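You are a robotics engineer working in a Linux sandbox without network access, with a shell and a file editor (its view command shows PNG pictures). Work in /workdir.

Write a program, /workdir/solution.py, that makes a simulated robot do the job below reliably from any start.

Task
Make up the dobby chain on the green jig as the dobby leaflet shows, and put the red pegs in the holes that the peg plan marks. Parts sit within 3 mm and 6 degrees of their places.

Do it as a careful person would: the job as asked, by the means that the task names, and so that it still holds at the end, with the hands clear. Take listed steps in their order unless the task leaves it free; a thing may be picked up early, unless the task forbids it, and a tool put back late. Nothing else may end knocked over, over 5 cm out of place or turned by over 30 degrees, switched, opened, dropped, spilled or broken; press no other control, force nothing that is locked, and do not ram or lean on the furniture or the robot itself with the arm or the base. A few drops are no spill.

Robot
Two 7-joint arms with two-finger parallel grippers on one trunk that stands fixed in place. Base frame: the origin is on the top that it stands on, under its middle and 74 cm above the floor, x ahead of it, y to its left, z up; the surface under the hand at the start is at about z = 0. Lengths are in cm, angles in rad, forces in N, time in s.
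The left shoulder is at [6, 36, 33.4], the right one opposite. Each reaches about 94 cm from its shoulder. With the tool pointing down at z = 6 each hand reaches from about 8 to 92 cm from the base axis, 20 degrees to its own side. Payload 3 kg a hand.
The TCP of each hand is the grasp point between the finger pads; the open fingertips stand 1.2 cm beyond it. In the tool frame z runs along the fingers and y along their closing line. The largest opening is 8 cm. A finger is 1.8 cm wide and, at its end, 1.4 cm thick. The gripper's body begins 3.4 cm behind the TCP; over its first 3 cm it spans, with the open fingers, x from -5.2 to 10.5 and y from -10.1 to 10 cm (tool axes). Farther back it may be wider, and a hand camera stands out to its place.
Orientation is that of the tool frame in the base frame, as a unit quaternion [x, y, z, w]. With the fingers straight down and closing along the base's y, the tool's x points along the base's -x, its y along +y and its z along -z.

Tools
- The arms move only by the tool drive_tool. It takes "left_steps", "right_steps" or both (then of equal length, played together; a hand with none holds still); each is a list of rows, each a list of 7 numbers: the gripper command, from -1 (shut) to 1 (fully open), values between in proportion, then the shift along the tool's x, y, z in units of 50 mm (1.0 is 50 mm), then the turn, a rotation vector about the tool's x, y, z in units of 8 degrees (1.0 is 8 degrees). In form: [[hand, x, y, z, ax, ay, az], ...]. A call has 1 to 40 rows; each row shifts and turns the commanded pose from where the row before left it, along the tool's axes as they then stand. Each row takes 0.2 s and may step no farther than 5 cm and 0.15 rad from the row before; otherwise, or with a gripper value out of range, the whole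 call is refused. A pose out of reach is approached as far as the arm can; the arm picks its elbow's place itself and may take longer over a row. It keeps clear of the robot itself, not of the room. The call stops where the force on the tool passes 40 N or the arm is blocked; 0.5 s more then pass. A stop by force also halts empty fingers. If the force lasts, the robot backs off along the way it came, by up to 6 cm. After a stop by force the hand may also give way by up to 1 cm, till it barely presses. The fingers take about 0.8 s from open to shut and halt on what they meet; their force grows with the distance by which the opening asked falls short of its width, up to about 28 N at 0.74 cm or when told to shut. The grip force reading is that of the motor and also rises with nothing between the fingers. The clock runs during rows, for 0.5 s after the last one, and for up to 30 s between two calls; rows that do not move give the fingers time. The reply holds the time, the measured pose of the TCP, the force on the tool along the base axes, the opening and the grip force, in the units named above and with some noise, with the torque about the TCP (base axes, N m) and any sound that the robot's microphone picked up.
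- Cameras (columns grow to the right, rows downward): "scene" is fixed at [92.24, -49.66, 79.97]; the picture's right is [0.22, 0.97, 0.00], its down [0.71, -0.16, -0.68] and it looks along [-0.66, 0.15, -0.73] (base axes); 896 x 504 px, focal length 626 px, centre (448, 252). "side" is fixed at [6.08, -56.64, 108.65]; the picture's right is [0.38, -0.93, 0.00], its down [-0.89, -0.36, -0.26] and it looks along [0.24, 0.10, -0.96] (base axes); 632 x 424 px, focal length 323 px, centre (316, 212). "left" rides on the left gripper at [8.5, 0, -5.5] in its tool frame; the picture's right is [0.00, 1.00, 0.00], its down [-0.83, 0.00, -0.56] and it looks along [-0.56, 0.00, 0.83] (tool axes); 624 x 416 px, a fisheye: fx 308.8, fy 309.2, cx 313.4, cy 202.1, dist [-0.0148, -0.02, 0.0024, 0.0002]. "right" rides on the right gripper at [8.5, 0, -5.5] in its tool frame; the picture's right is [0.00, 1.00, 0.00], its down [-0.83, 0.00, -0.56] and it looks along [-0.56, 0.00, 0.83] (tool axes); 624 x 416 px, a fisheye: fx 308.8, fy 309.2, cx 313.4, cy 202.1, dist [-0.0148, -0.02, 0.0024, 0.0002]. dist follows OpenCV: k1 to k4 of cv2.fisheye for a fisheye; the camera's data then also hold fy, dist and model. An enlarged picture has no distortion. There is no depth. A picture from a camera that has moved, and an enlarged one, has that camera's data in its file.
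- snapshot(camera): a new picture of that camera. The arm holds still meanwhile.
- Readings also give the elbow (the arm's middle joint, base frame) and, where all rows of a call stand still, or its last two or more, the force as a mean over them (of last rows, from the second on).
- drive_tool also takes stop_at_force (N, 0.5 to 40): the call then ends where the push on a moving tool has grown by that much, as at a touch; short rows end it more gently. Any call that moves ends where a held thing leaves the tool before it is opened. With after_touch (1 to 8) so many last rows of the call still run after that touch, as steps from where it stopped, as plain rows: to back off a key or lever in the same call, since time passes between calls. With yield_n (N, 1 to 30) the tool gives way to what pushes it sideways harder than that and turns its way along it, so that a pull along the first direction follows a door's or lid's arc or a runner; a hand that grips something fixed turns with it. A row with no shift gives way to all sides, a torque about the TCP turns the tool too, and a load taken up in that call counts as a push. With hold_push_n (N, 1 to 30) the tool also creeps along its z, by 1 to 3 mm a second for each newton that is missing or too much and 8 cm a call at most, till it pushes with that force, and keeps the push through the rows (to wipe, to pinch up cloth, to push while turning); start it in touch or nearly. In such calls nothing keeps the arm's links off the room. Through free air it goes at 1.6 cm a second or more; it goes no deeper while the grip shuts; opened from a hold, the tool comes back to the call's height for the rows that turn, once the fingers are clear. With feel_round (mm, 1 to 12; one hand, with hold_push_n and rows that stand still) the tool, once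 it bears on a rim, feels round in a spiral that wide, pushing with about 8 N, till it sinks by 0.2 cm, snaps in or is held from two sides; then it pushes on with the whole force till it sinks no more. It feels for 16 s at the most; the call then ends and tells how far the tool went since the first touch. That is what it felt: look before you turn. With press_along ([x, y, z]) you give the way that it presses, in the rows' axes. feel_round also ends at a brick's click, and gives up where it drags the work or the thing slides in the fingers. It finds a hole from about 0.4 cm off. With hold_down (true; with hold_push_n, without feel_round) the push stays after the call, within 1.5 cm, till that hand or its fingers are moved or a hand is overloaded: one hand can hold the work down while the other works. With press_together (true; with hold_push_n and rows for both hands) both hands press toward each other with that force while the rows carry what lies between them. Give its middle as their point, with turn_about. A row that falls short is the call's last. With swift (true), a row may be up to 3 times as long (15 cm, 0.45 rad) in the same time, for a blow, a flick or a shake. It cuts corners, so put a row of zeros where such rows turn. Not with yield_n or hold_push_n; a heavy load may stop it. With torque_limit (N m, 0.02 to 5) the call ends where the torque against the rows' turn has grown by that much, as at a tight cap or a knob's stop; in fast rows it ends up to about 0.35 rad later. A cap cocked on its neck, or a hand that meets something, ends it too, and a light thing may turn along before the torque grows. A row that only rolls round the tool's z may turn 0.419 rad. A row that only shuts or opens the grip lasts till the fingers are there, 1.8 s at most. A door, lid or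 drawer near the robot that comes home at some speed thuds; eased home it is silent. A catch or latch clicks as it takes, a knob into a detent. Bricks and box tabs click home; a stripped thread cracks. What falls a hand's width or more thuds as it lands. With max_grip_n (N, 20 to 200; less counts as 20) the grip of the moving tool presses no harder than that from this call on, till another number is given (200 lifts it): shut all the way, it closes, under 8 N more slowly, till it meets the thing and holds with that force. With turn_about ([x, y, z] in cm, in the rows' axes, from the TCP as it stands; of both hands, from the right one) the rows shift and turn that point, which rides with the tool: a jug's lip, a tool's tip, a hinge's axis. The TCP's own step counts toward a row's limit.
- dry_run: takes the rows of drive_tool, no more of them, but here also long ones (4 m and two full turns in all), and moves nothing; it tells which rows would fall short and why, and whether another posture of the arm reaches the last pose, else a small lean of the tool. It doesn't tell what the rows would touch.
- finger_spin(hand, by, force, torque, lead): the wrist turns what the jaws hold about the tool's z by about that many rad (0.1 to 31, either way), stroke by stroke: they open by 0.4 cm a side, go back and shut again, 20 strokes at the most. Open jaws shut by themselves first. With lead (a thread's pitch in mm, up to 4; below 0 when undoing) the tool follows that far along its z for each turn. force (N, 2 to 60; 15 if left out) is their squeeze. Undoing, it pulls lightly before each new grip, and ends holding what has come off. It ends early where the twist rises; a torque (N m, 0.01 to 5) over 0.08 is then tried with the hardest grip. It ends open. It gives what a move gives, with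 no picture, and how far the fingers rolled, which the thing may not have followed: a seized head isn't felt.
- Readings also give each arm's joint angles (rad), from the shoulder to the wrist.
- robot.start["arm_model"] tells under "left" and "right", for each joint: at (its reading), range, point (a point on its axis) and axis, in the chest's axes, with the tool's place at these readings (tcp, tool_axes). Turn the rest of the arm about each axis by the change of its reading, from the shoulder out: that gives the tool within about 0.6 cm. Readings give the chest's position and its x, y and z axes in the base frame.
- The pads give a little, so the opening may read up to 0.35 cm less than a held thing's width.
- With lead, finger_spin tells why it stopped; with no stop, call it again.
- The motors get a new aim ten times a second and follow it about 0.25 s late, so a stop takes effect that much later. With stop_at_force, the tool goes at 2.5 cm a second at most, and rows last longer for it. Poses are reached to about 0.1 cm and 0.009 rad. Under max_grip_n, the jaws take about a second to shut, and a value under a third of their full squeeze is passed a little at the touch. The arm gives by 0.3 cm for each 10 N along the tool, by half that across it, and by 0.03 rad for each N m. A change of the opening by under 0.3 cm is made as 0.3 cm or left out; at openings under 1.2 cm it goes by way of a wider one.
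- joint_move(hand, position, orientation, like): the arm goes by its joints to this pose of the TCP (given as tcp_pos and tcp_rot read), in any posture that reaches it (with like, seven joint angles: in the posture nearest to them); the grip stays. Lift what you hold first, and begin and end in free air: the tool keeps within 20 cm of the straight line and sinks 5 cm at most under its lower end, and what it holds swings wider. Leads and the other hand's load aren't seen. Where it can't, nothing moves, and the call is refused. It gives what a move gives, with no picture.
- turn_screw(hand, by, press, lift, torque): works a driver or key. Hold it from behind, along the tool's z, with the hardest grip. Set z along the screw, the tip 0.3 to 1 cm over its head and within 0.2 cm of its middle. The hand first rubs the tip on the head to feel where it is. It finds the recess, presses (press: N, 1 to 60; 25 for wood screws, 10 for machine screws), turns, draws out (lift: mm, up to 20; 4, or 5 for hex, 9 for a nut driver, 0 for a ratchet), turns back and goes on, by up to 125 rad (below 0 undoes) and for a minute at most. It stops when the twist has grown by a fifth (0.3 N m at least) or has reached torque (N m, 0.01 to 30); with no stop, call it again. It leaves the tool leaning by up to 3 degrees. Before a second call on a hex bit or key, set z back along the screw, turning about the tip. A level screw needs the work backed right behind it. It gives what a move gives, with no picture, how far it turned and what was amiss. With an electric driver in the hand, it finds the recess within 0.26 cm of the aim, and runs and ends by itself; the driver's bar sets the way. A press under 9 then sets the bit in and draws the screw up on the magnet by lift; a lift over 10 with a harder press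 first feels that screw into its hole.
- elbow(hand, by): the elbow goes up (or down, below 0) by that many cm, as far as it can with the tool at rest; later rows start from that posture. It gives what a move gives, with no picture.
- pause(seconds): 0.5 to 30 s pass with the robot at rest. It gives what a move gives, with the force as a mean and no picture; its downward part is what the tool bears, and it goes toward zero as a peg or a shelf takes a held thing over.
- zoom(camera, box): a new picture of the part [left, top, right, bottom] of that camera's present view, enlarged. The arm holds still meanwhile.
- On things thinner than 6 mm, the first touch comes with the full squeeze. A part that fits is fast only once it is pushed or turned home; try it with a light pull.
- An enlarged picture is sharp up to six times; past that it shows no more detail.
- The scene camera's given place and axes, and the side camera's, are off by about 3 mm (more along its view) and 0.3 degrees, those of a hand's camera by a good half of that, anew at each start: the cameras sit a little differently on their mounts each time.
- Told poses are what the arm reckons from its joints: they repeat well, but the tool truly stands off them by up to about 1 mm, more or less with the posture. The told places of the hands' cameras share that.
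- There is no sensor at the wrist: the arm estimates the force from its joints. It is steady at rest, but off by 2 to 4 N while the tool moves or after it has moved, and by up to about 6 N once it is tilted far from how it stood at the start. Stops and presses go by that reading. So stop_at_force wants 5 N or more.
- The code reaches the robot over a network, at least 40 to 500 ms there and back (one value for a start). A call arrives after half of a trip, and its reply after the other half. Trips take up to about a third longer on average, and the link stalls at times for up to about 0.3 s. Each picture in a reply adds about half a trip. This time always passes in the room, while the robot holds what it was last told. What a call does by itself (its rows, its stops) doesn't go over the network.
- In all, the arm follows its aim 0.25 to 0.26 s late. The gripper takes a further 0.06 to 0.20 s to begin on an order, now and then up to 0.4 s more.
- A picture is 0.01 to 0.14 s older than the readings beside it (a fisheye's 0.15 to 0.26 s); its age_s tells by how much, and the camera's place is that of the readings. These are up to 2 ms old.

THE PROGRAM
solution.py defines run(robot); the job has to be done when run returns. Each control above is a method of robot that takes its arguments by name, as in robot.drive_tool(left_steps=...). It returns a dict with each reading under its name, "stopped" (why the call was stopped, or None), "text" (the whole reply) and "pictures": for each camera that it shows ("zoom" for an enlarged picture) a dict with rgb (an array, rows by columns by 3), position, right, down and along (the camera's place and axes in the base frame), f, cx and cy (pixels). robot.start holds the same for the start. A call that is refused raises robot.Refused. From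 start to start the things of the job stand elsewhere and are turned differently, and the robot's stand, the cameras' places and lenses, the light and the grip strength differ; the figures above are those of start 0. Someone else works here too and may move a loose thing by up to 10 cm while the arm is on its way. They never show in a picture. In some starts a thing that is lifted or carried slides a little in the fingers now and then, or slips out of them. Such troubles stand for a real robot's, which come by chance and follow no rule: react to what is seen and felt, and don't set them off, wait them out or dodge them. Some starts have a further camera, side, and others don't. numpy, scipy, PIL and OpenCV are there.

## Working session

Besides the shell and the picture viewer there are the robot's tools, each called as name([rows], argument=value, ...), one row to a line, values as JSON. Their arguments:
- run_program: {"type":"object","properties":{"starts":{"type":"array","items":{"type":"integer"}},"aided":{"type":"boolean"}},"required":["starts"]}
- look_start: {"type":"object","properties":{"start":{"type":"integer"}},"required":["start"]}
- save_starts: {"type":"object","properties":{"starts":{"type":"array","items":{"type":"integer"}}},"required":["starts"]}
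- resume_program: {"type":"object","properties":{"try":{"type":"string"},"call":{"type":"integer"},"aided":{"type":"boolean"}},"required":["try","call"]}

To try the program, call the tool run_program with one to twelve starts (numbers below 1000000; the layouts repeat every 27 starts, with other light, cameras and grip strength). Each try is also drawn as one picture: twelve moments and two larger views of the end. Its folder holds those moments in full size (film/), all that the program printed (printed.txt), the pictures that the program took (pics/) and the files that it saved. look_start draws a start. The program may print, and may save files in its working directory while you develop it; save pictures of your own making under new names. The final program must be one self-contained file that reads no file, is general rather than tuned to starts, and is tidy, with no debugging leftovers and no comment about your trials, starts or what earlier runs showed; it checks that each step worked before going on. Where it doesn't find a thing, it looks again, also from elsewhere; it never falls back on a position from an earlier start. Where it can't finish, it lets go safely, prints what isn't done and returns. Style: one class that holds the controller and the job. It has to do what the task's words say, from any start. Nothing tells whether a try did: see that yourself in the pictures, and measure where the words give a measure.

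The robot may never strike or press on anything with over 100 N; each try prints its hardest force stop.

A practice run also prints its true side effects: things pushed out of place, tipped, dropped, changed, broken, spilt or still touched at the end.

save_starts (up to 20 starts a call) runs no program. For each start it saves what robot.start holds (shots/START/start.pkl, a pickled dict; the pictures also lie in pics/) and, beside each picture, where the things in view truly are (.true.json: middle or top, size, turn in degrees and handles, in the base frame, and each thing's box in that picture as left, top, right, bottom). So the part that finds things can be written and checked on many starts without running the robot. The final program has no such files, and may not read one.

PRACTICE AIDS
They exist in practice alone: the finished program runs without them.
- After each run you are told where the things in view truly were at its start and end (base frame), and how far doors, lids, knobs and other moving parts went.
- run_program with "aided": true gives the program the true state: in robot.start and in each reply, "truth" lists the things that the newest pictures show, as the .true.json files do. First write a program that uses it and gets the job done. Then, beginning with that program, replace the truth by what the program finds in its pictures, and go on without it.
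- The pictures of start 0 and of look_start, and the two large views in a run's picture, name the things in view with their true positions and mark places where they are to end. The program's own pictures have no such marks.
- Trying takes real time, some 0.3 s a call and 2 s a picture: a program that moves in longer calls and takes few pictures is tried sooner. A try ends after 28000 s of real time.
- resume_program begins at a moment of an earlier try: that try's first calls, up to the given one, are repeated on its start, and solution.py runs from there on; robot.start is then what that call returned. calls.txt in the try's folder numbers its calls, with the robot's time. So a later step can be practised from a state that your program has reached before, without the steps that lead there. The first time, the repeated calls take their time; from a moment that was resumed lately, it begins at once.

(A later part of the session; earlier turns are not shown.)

```bash
cd /workdir; ls runs/005_start1/pics/*.png; cat > dev/m.py <<'E'
import cv2, numpy as np, sys, glob
# usage: m.py out cols rot scale files...
out,cols,rot,sc=sys.argv[1],int(sys.argv[2]),int(sys.argv[3]),float(sys.argv[4])
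a=[cv2.imread(f) for f in sys.argv[5:]]
if rot: a=[cv2.rotate(x,cv2.ROTATE_180) for x in a]
a=[cv2.resize(x,None,fx=sc,fy=sc,interpolation=cv2.INTER_AREA if sc<1 else cv2.INTER_CUBIC) for x in a]
h=max(x.shape[0] for x in a); w=max(x.shape[1] for x in a)
rows=-(-len(a)//cols)
M=np.zeros((rows*h,cols*w,3),np.uint8)
for i,x in enumerate(a):
    cv2.putText(x,'/'.join(sys.argv[5+i].split('/')[-3::2])[:-4],(3,12),0,0.4,(0,255,255),1)
    M[i//cols*h:i//cols*h+x.shape[0],i%cols*w:i%cols*w+x.shape[1]]=x
cv2.imwrite(out,M)
E
python3 dev/m.py dev/v.png 2 1 1 $(ls runs/005_start1/pics/*zoom.png | head -6); python3 dev/m.py dev/v2.png 2 1 1 $(ls runs/005_start1/pics/*zoom.png | tail -5) $(ls runs/005_start1/pics/*right.png | tail -5| head -1)
```

```text
runs/005_start1/pics/000_left.png
runs/005_start1/pics/000_right.png
runs/005_start1/pics/000_scene.png
runs/005_start1/pics/000_side.png
runs/005_start1/pics/005_right.png
runs/005_start1/pics/006_zoom.png
runs/005_start1/pics/007_zoom.png
runs/005_start1/pics/009_right.png
runs/005_start1/pics/010_zoom.png
runs/005_start1/pics/011_zoom.png
runs/005_start1/pics/013_right.png
runs/005_start1/pics/014_zoom.png
runs/005_start1/pics/015_zoom.png
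runs/005_start1/pics/019_right.png
runs/005_start1/pics/020_zoom.png
runs/005_start1/pics/022_right.png
runs/005_start1/pics/023_zoom.png
runs/005_start1/pics/026_right.png
runs/005_start1/pics/027_zoom.png
runs/005_start1/pics/029_right.png
runs/005_start1/pics/030_zoom.png
runs/005_start1/pics/033_right.png
runs/005_start1/pics/034_zoom.png
```

View /workdir/dev/v.png

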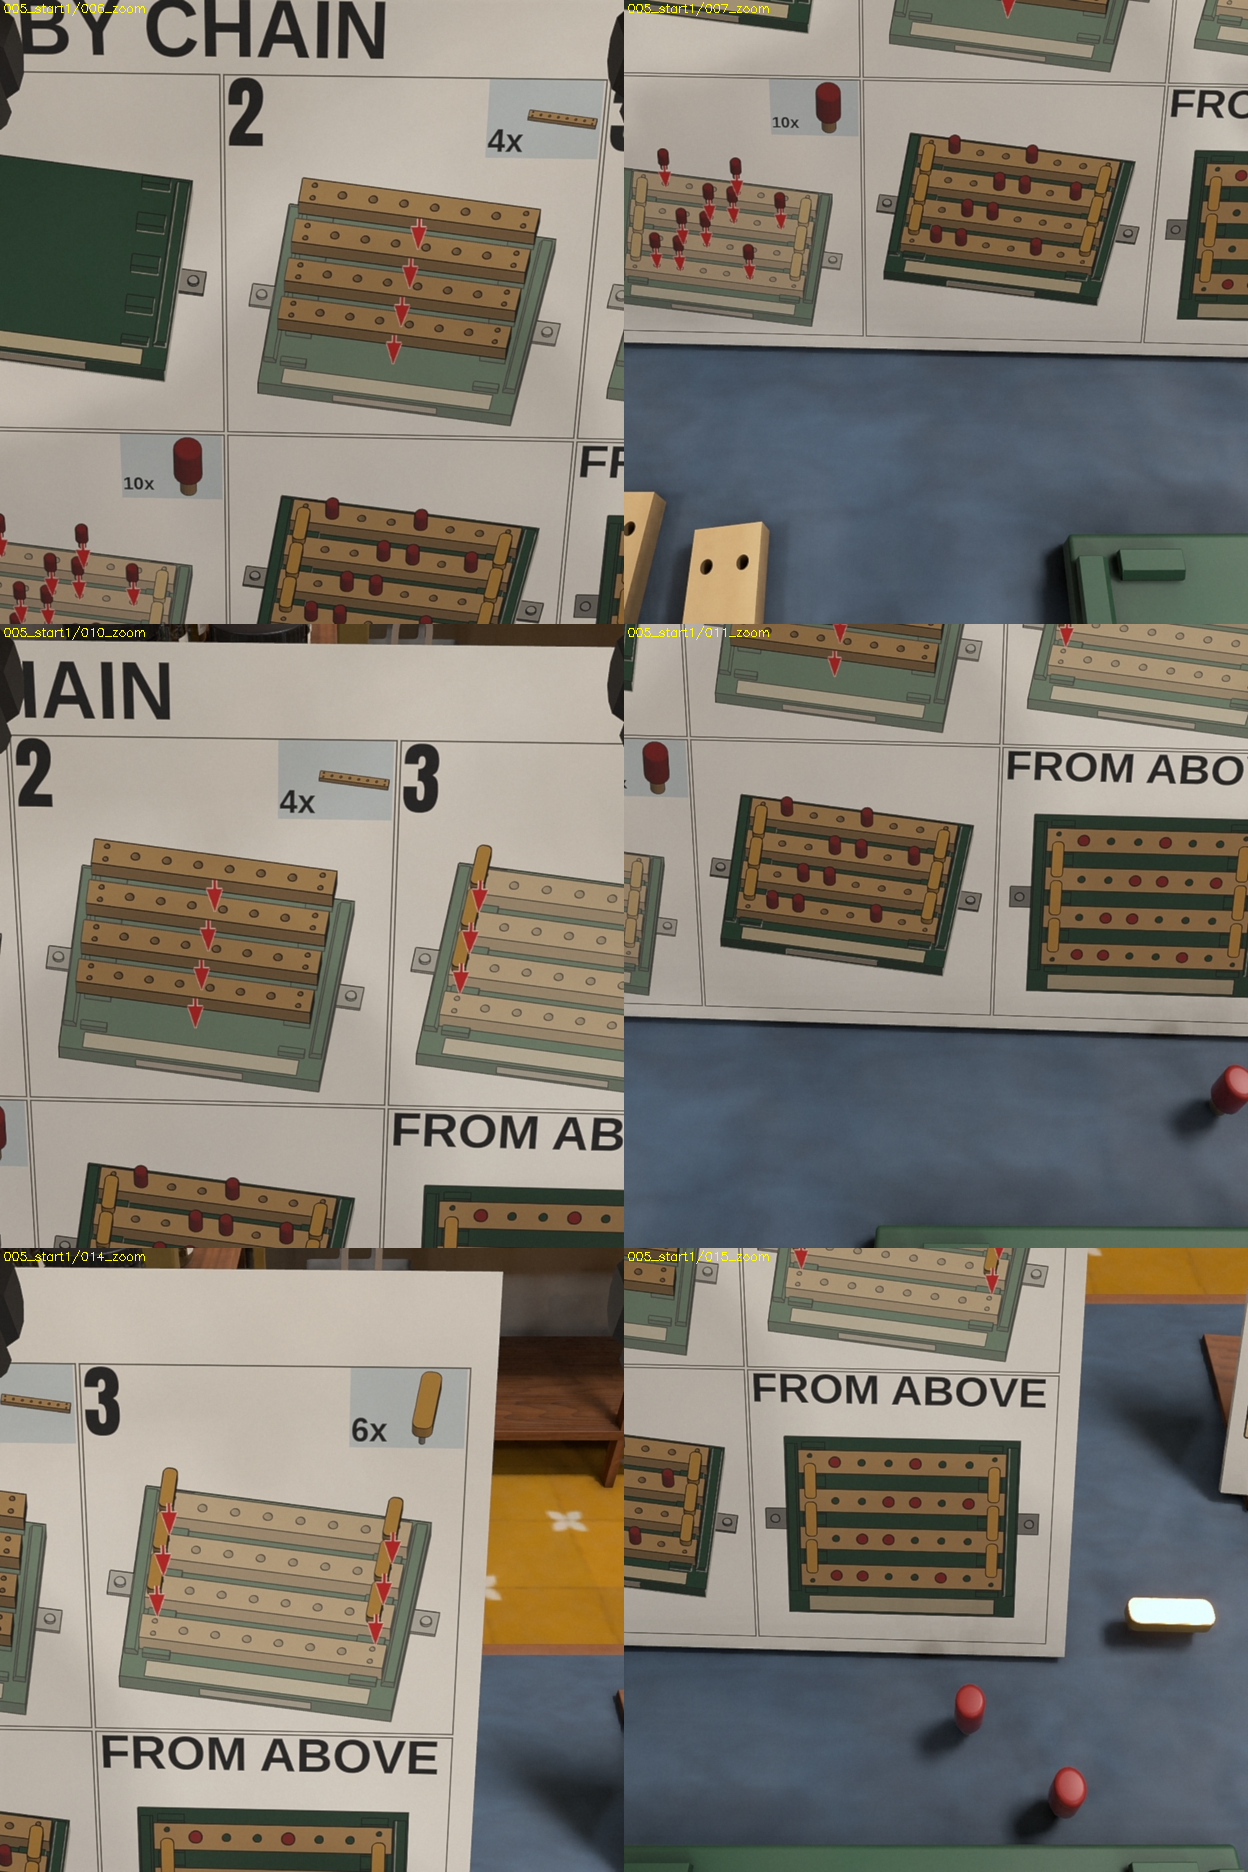

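View /workdir/dev/v2.png

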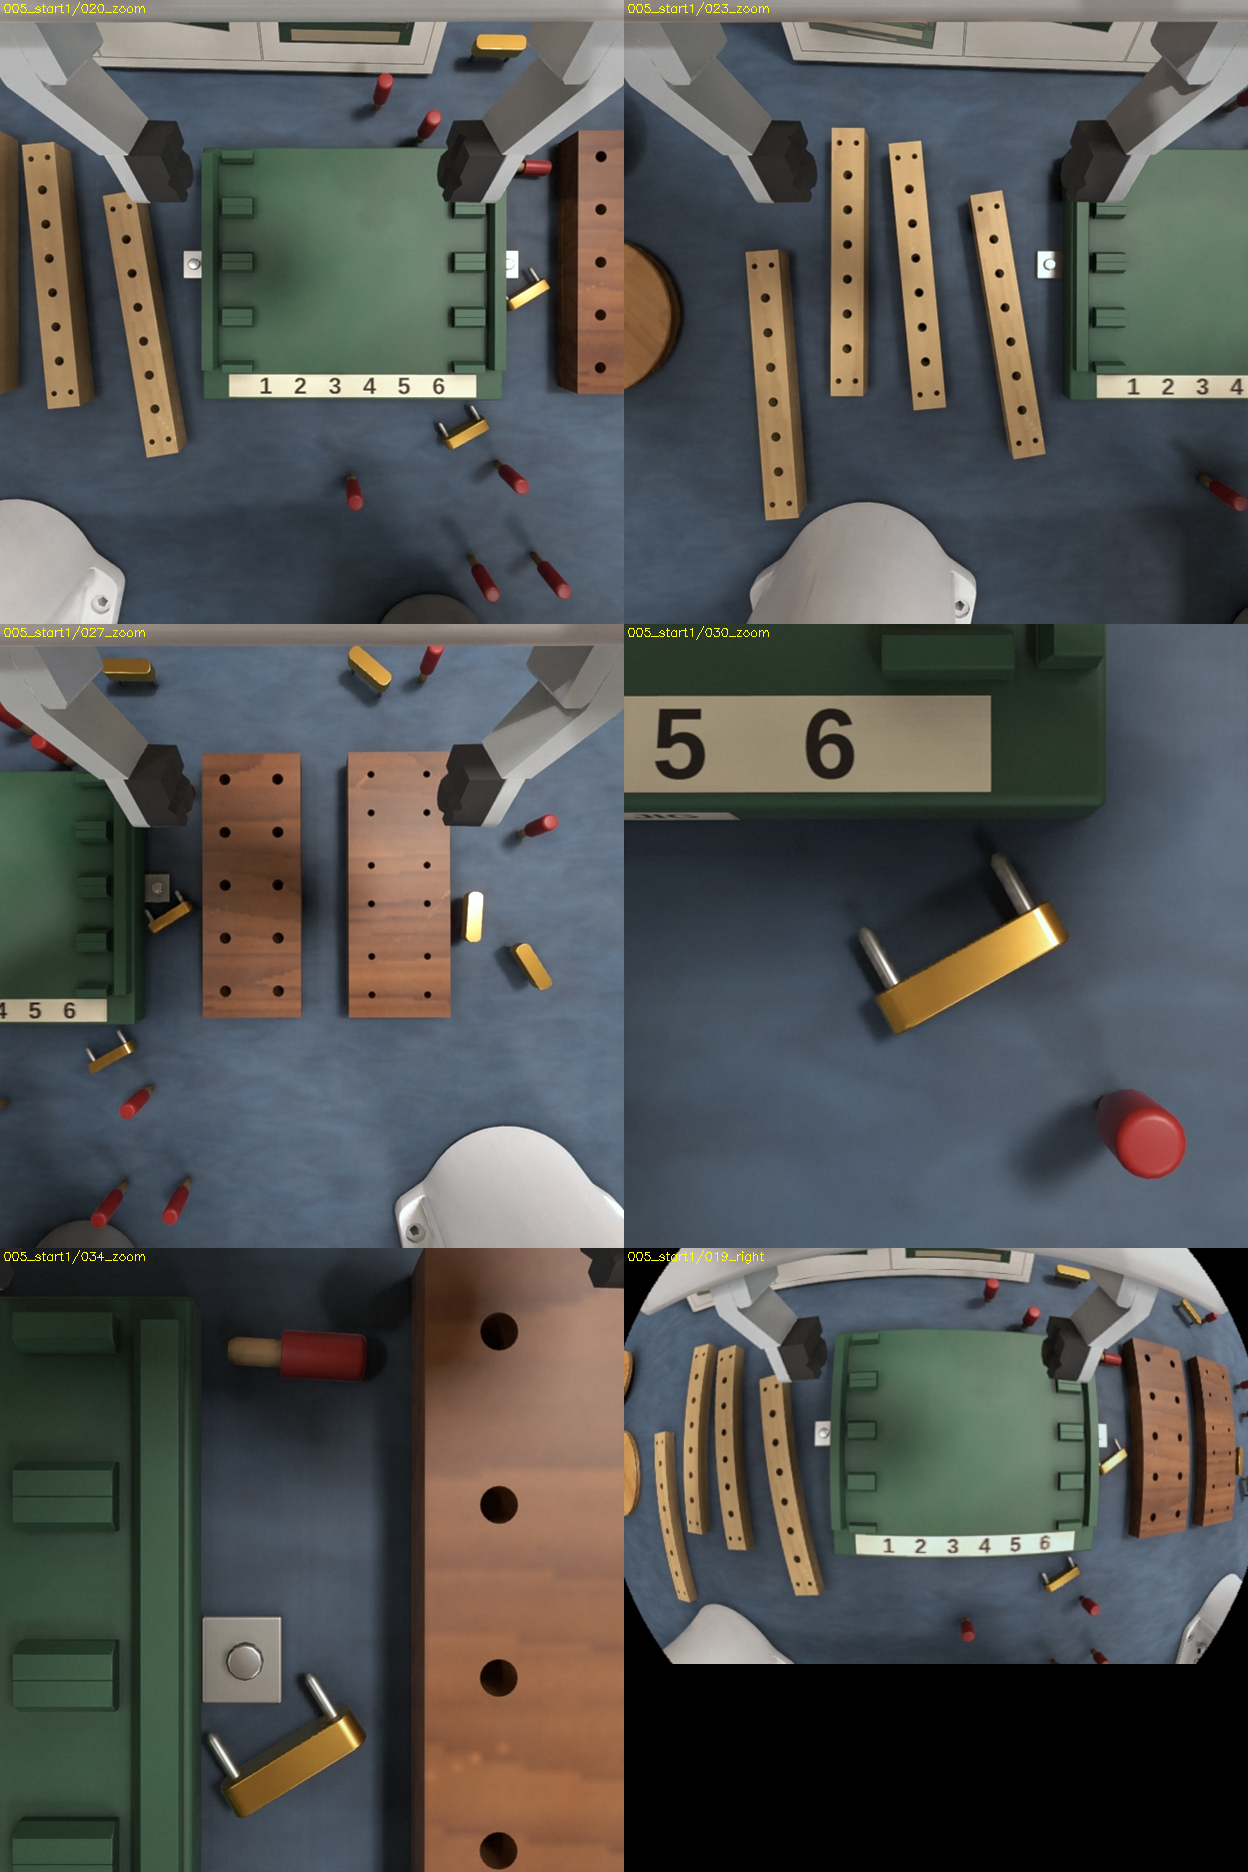

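```bash
cd /workdir; python3 dev/m.py dev/v.png 3 0 1 shots/{4,9,11,12,13,16,18,19,22}/pics/000_side.png; python3 dev/m.py dev/v2.png 2 0 1 shots/{4,11,12,22}/pics/000_scene.png
```

```text
(no output)
```

View /workdir/dev/v.png

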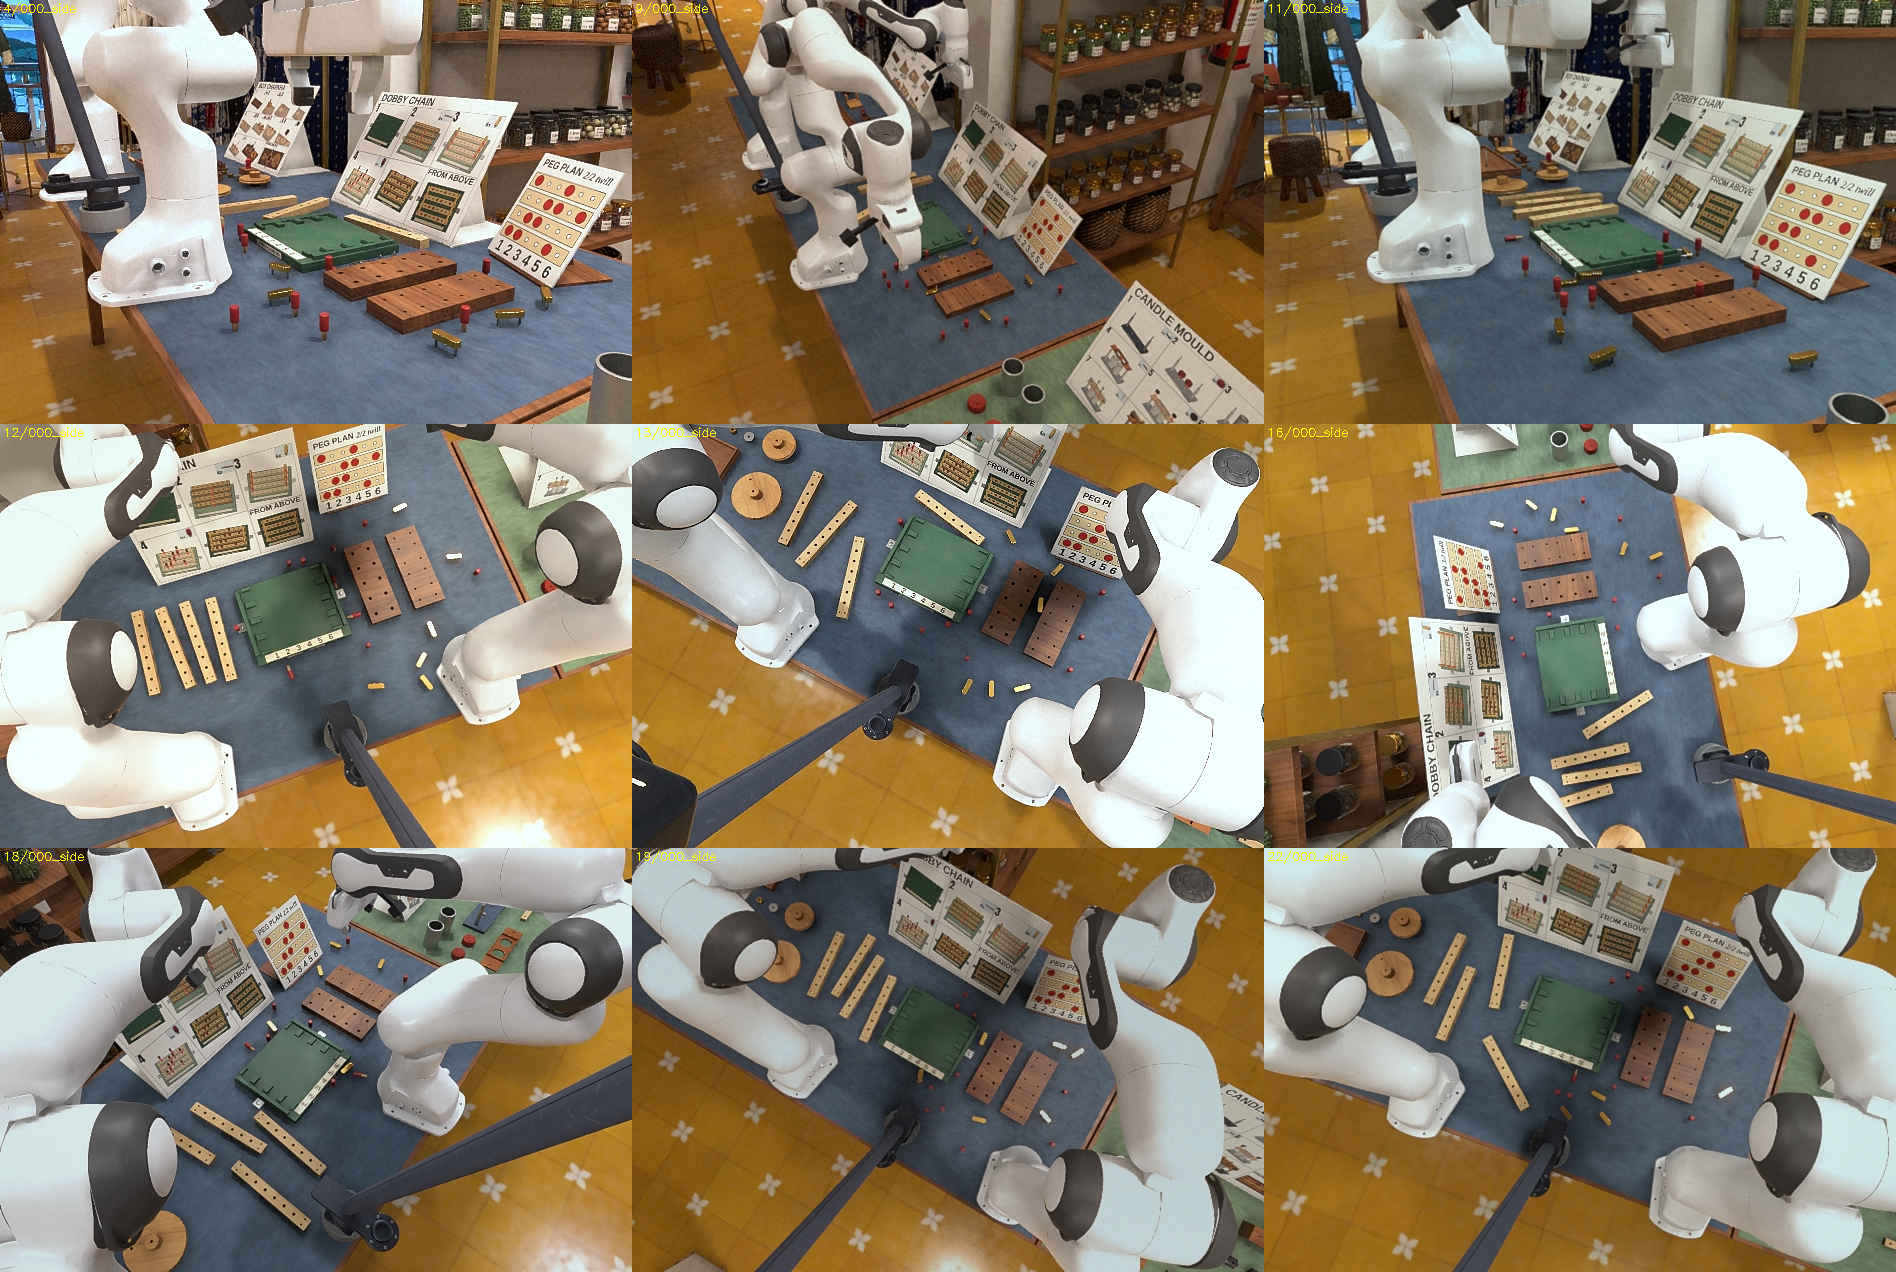

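View /workdir/dev/v2.png

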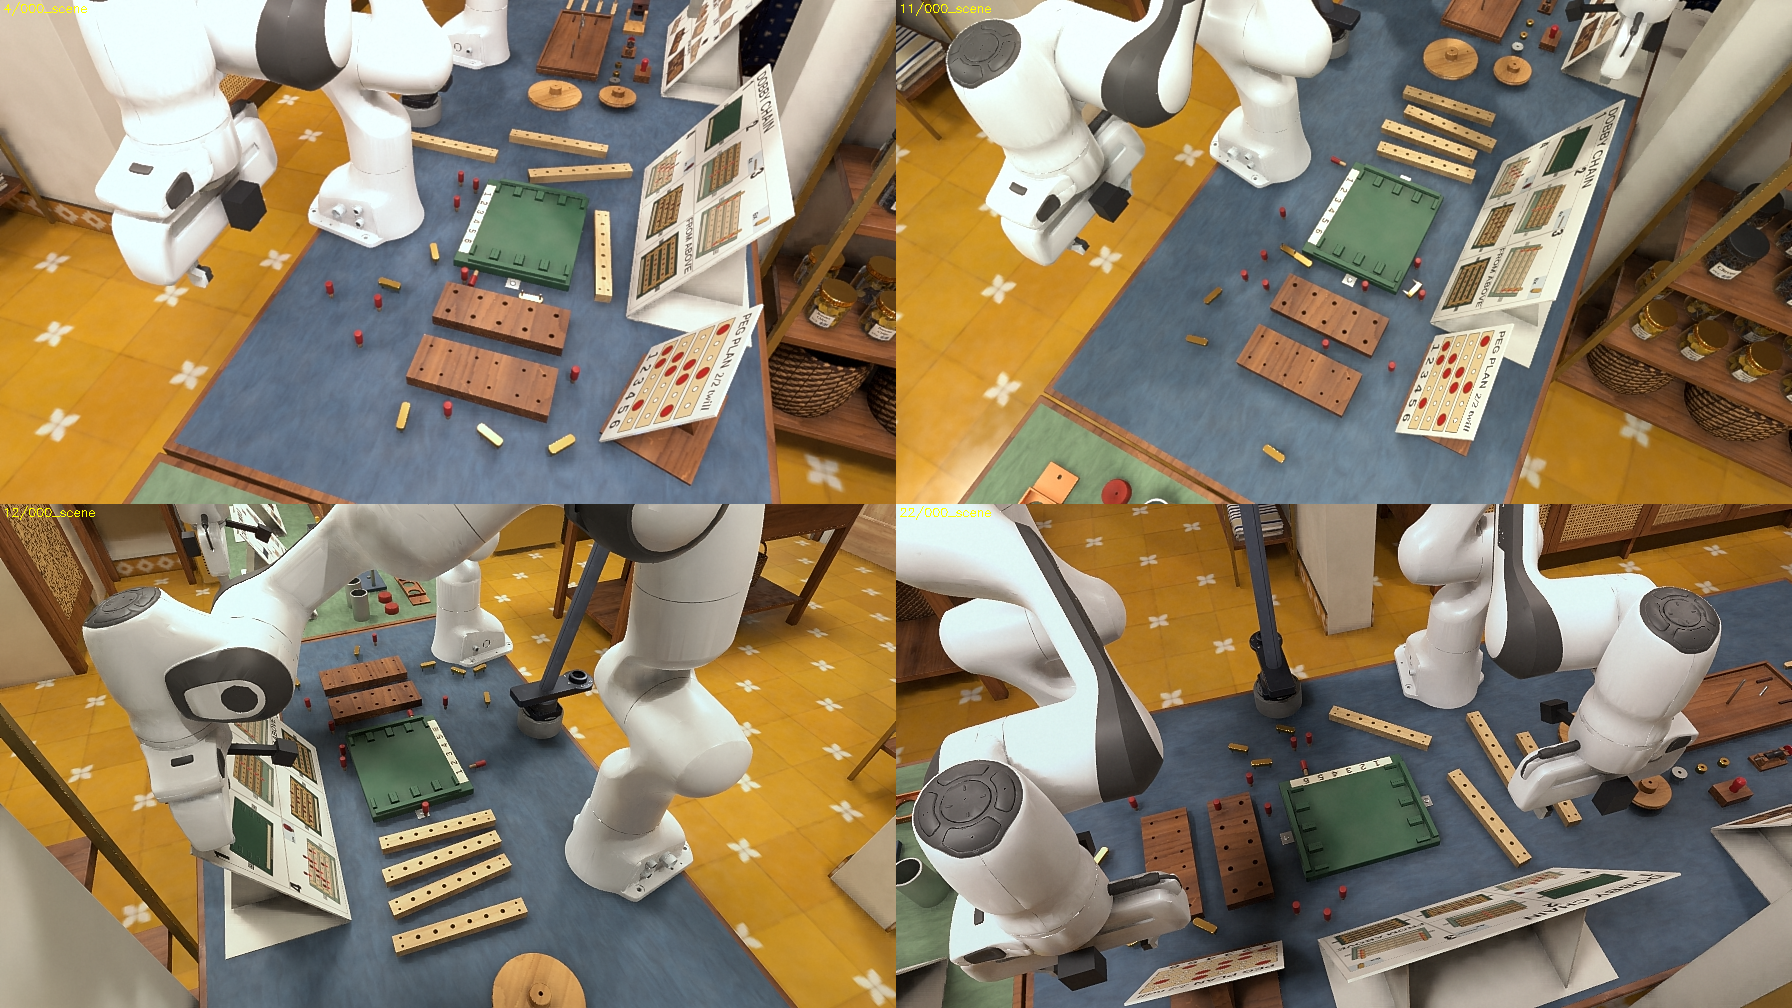

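```bash
cd /workdir; cat > dev/cam.py <<'E'
import numpy as np, cv2, json
class Cam:
    def __init__(s,d,rgb=None):
        s.p=np.array(d['position'],float)
        R=np.array([d['right'],d['down'],d['along']],float)
        u,_,vt=np.linalg.svd(R); s.R=u@vt
        s.f=d['f']; s.fy=d.get('fy',d['f']); s.c=np.array([d['cx'],d['cy']])
        s.k=np.array(d['dist']) if d.get('model')=='fisheye' else None
        s.rgb=d.get('rgb',rgb)
    @staticmethod
    def load(png):
        return Cam(json.load(open(png[:-4]+'.json')),cv2.imread(png)[...,::-1].copy())
    def proj(s,P):
        q=(np.asarray(P,float)-s.p)@s.R.T
        if s.k is None:
            z=np.where(q[...,2:]>1e-6,q[...,2:],np.nan)
            n=q[...,:2]/z
        else:
            r=np.linalg.norm(q[...,:2],axis=-1,keepdims=True); t=np.arctan2(r,q[...,2:])
            n=q[...,:2]/np.maximum(r,1e-9)*t*(1+s.k[0]*t**2+s.k[1]*t**4+s.k[2]*t**6+s.k[3]*t**8)
        return n*[s.f,s.fy]+s.c
    def ray(s,uv):
        n=(np.asarray(uv,float)-s.c)/[s.f,s.fy]
        if s.k is None: d=np.concatenate([n,np.ones_like(n[...,:1])],-1)
        else:
            td=np.linalg.norm(n,axis=-1,keepdims=True); t=td.copy()
            for _ in range(12): t=td/(1+s.k[0]*t**2+s.k[1]*t**4+s.k[2]*t**6+s.k[3]*t**8)
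            d=np.concatenate([n/np.maximum(td,1e-9)*np.sin(t),np.cos(t)],-1)
        d=d@s.R
        return d/np.linalg.norm(d,axis=-1,keepdims=True)
    def at(s,uv,z):
        d=s.ray(uv); return s.p+d*((z-s.p[2])/d[...,2:])
    def ortho(s,x0,x1,y0,y1,z,res):
        # up = +x, left = +y
        X,Y=np.meshgrid(np.arange(x1,x0,-res),np.arange(y1,y0,-res),indexing='ij')
        uv=np.nan_to_num(s.proj(np.stack([X,Y,np.full_like(X,z)],-1)),nan=-1).astype(np.float32)
        return cv2.remap(s.rgb,uv[...,0],uv[...,1],cv2.INTER_LINEAR)
def grid(im,x0,x1,y0,y1,res,step=10):
    im=np.ascontiguousarray(im)
    for x in np.arange(np.ceil(x0/step)*step,x1,step):
        r=int(round((x1-x)/res)); cv2.line(im,(0,r),(8,r),(255,255,0)); cv2.putText(im,f'{x:g}',(9,r+4),0,0.35,(255,255,0))
        for y in np.arange(np.ceil(y0/step)*step,y1,step):
            c=int(round((y1-y)/res)); cv2.drawMarker(im,(c,r),(255,255,0),0,5)
    for y in np.arange(np.ceil(y0/step)*step,y1,step):
        c=int(round((y1-y)/res)); cv2.putText(im,f'{y:g}',(c-8,10),0,0.35,(255,255,0))
    return im
E
cat > dev/o1.py <<'E'
import sys; sys.path.insert(0,'dev')
from cam import *
out=[]
for s in map(int,sys.argv[1:]):
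    best=None
    cs=[Cam.load(f'shots/{s}/pics/000_{n}.png') for n in ('scene','side')]
    sh=-40 if s in (0,4,9,11,16) else (-25 if s==18 else 0)
    b=(-5,65,-55+sh,60+sh)
    row=[grid(c.ortho(*b,1.0,0.25),*b,0.25) for c in cs]
    cv2.putText(row[0],str(s),(20,40),0,1,(0,255,255),2)
    out.append(np.hstack(row))
if len(out)%2: out.append(out[0]*0)
cv2.imwrite('dev/v.png',np.vstack([np.hstack(out[i:i+2]) for i in range(0,len(out),2)])[...,::-1])
E
python3 dev/o1.py 0 2 3 5 6 9 11 14 15 17 18 21
```

```text
(no output)
```

View /workdir/dev/v.png

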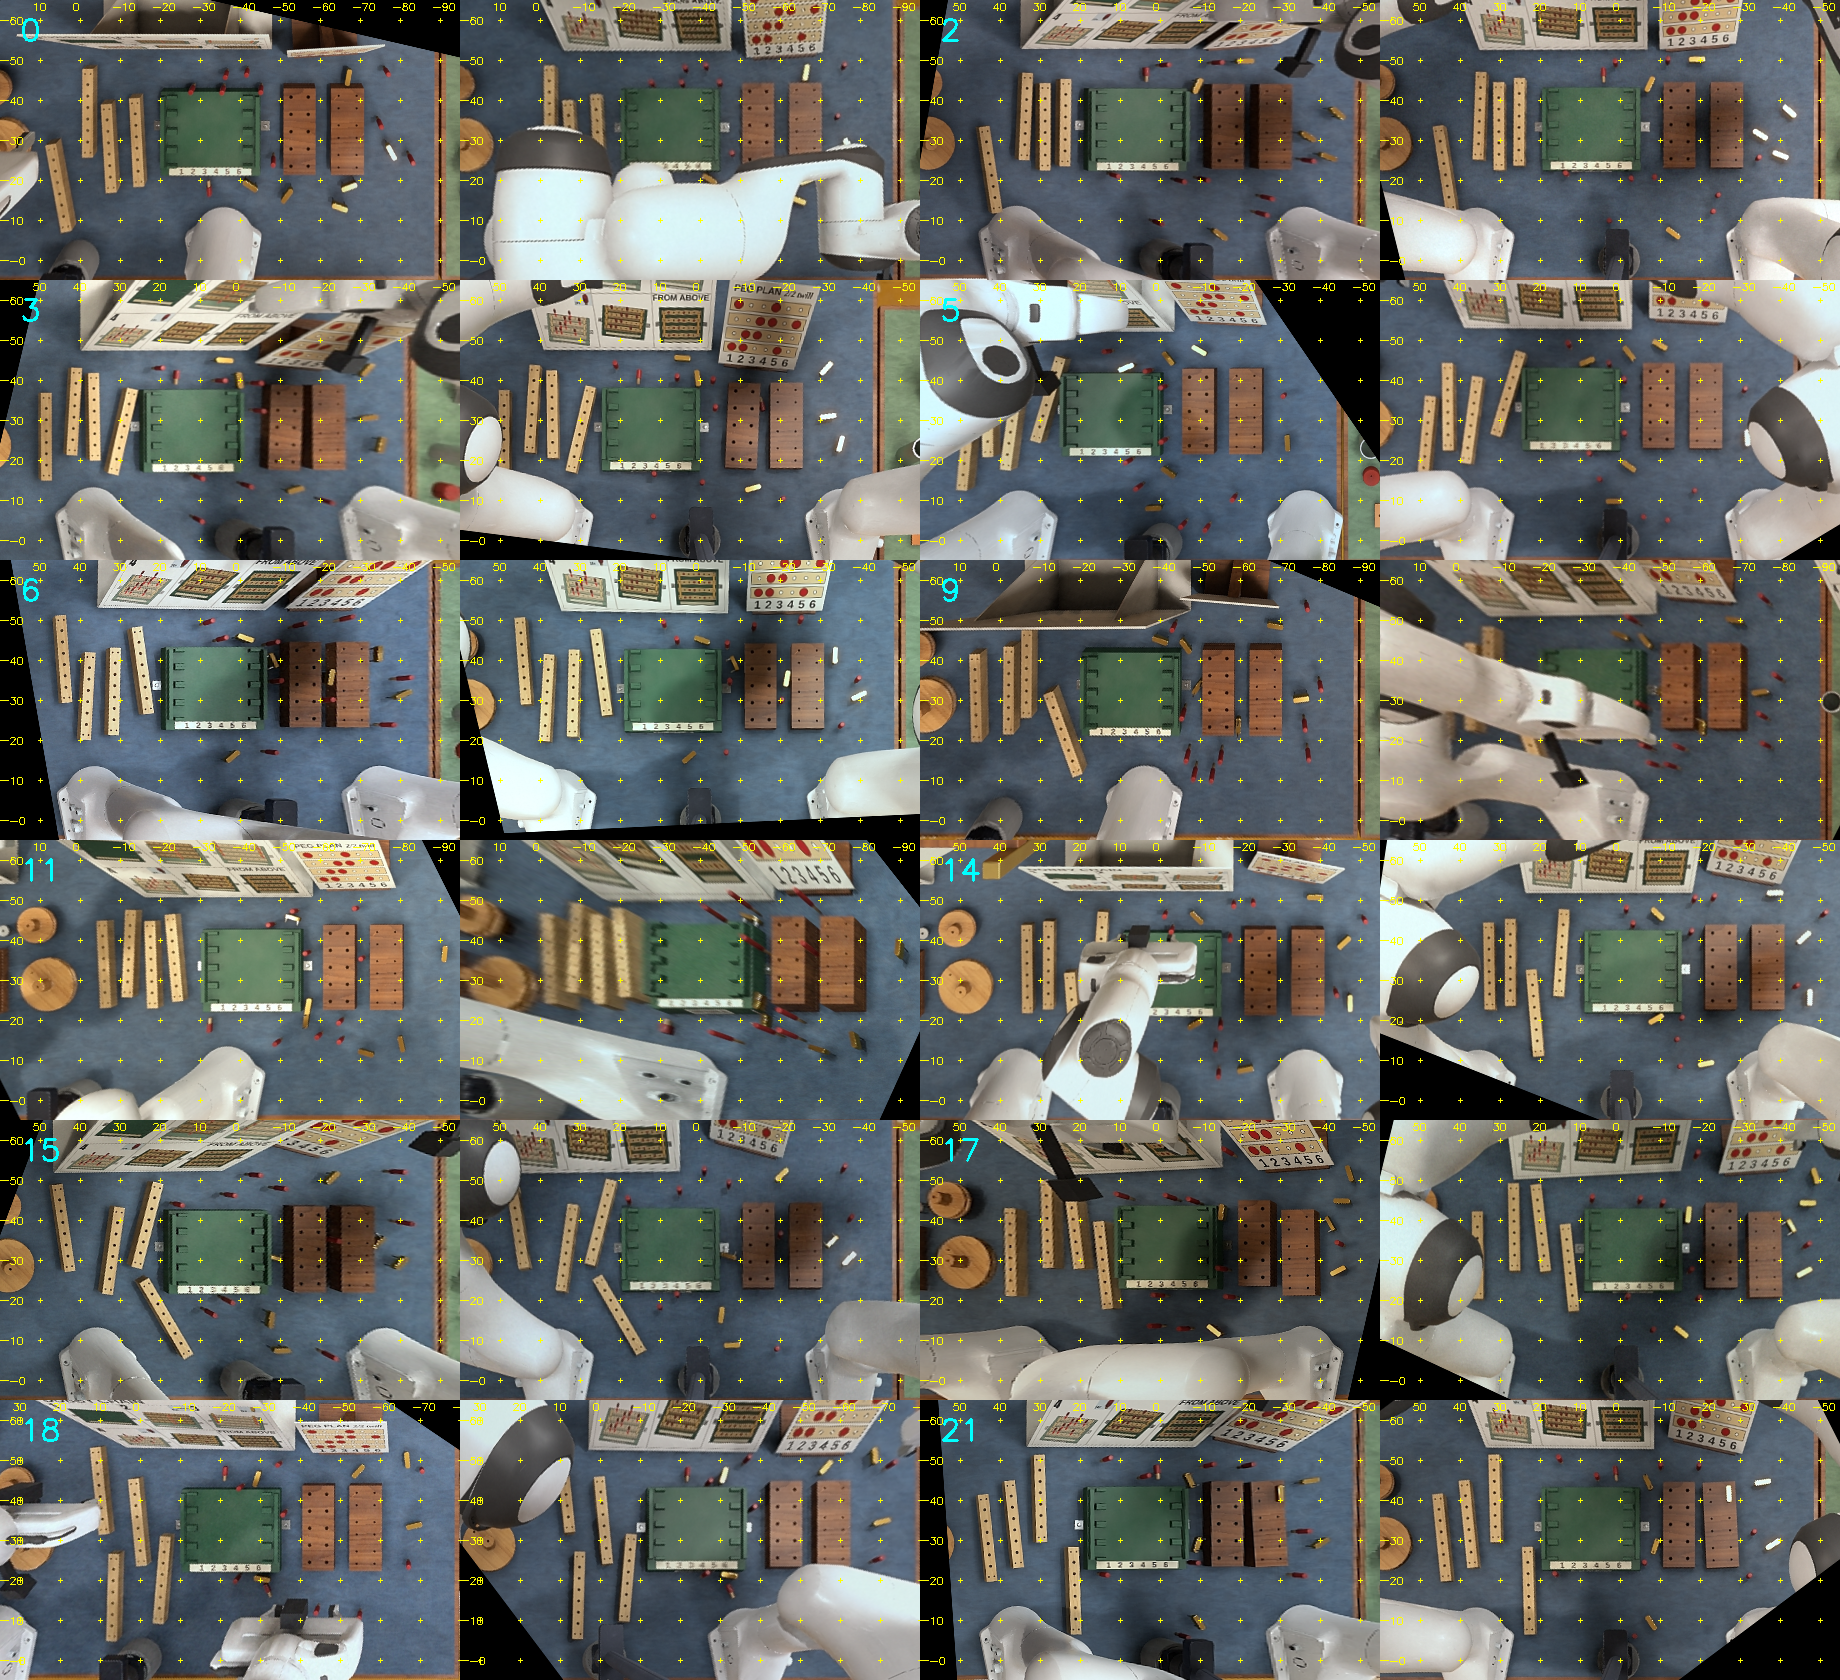

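```bash
cd /workdir; cat > dev/kin.py <<'E'
import numpy as np
from scipy.spatial.transform import Rotation as Rot
# modified DH (a, d, alpha), cm
DH=[(0,33.3,0),(0,0,-np.pi/2),(0,31.6,np.pi/2),(8.25,0,np.pi/2),(-8.25,38.4,-np.pi/2),(0,0,np.pi/2),(8.8,0,np.pi/2)]
def frames(q):
    q=np.atleast_2d(q); T=np.tile(np.eye(4),(len(q),1,1)); out=[T]
    for i,(a,d,al) in enumerate(DH):
        c,s=np.cos(q[:,i]),np.sin(q[:,i]); ca,sa=np.cos(al),np.sin(al)
        A=np.zeros((len(q),4,4))
        A[:,0,0]=c;A[:,0,1]=-s;A[:,0,3]=a
        A[:,1,0]=s*ca;A[:,1,1]=c*ca;A[:,1,2]=-sa;A[:,1,3]=-sa*d
        A[:,2,0]=s*sa;A[:,2,1]=c*sa;A[:,2,2]=ca;A[:,2,3]=ca*d;A[:,3,3]=1
        T=T@A; out.append(T)
    return np.stack(out,1)
E
cat > dev/k1.py <<'E'
import sys; sys.path.insert(0,'dev')
from kin import *
import pickle
np.set_printoptions(precision=3,suppress=True,linewidth=150)
for s in (0,1,5):
  st=pickle.load(open(f'shots/{s}/start.pkl','rb'))
  for h in ('left','right'):
    m=st['arm_model'][h]; r=np.array(m['at'])
    sg=np.array([-1,1,-1,-1,-1,-1,-1]) if h=='left' else np.array([1,1,1,-1,1,-1,1])
    for sg5 in (1,-1):
        g=sg.copy(); g[4]*=sg5
        q=r*g+[0,0,0,0,0,np.pi,0]
        F=frames(q)[0]
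        print(h,sg5,'axis dots',np.array([F[i+1,:3,2]@m['axis'][i] for i in range(7)]),'pts',np.abs(np.array([F[i+1,:3,3]-[0,0,33.3]+m['point'][0]-m['point'][i] for i in range(6)])).max(), 'tool in 7', F[7,:3,:3].T@(np.array(m['tcp'])-(F[7,:3,3]-[0,0,33.3]+m['point'][0])), (F[7,:3,:3].T@np.array(m['tool_axes']).T)[:2,:2].ravel())
E
python3 dev/k1.py
```

```text
left 1 axis dots [-1.  1. -1. -1. -1. -1. -1.] pts 0.007556718224588366 tool in 7 [-0.002 -0.005 20.698] [-1. -0.  0. -1.]
left -1 axis dots [-1.     1.    -1.    -1.    -1.    -0.997 -0.998] pts 0.007556718224588366 tool in 7 [ 0.834 -0.877 20.656] [-0.998  0.026 -0.028 -0.998]
right 1 axis dots [ 1.  1.  1. -1.  1. -1.  1.] pts 0.005002382032370356 tool in 7 [-0.005 -0.006 20.703] [-1.  0. -0. -1.]
right -1 axis dots [ 1.  1.  1. -1.  1. -1.  1.] pts 0.005002382032370356 tool in 7 [-0.22   0.003 20.701] [-1.    -0.017  0.017 -1.   ]
left 1 axis dots [-1.  1. -1. -1. -1. -1. -1.] pts 0.008295280560826512 tool in 7 [ 0.     0.009 20.698] [-1. -0.  0. -1.]
left -1 axis dots [-1.  1. -1. -1. -1. -1. -1.] pts 0.008295280560826512 tool in 7 [ 0.001 -0.024 20.698] [-1.     0.002 -0.002 -1.   ]
right 1 axis dots [ 1.  1.  1. -1.  1. -1.  1.] pts 0.004121148425696219 tool in 7 [-0.001  0.001 20.696] [-1. -0.  0. -1.]
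right -1 axis dots [ 1.  1.  1. -1.  1. -1.  1.] pts 0.004121148425696219 tool in 7 [-0.013 -0.046 20.696] [-1.     0.002 -0.002 -1.   ]
left 1 axis dots [-1.  1. -1. -1. -1. -1. -1.] pts 0.0046284296338896525 tool in 7 [ 0.     0.003 20.7  ] [-1.  0. -0. -1.]
left -1 axis dots [-1.  1. -1. -1. -1. -1. -1.] pts 0.0046284296338896525 tool in 7 [ 0.001  0.006 20.7  ] [-1. -0.  0. -1.]
right 1 axis dots [ 1.  1.  1. -1.  1. -1.  1.] pts 0.0029117557048259357 tool in 7 [ 0.004 -0.004 20.703] [-1. -0.  0. -1.]
right -1 axis dots [ 1.  1.  1. -1.  1. -1.  1.] pts 0.0029117557048259357 tool in 7 [ 0.16  0.25 20.7 ] [-1.    -0.009  0.009 -1.   ]
```

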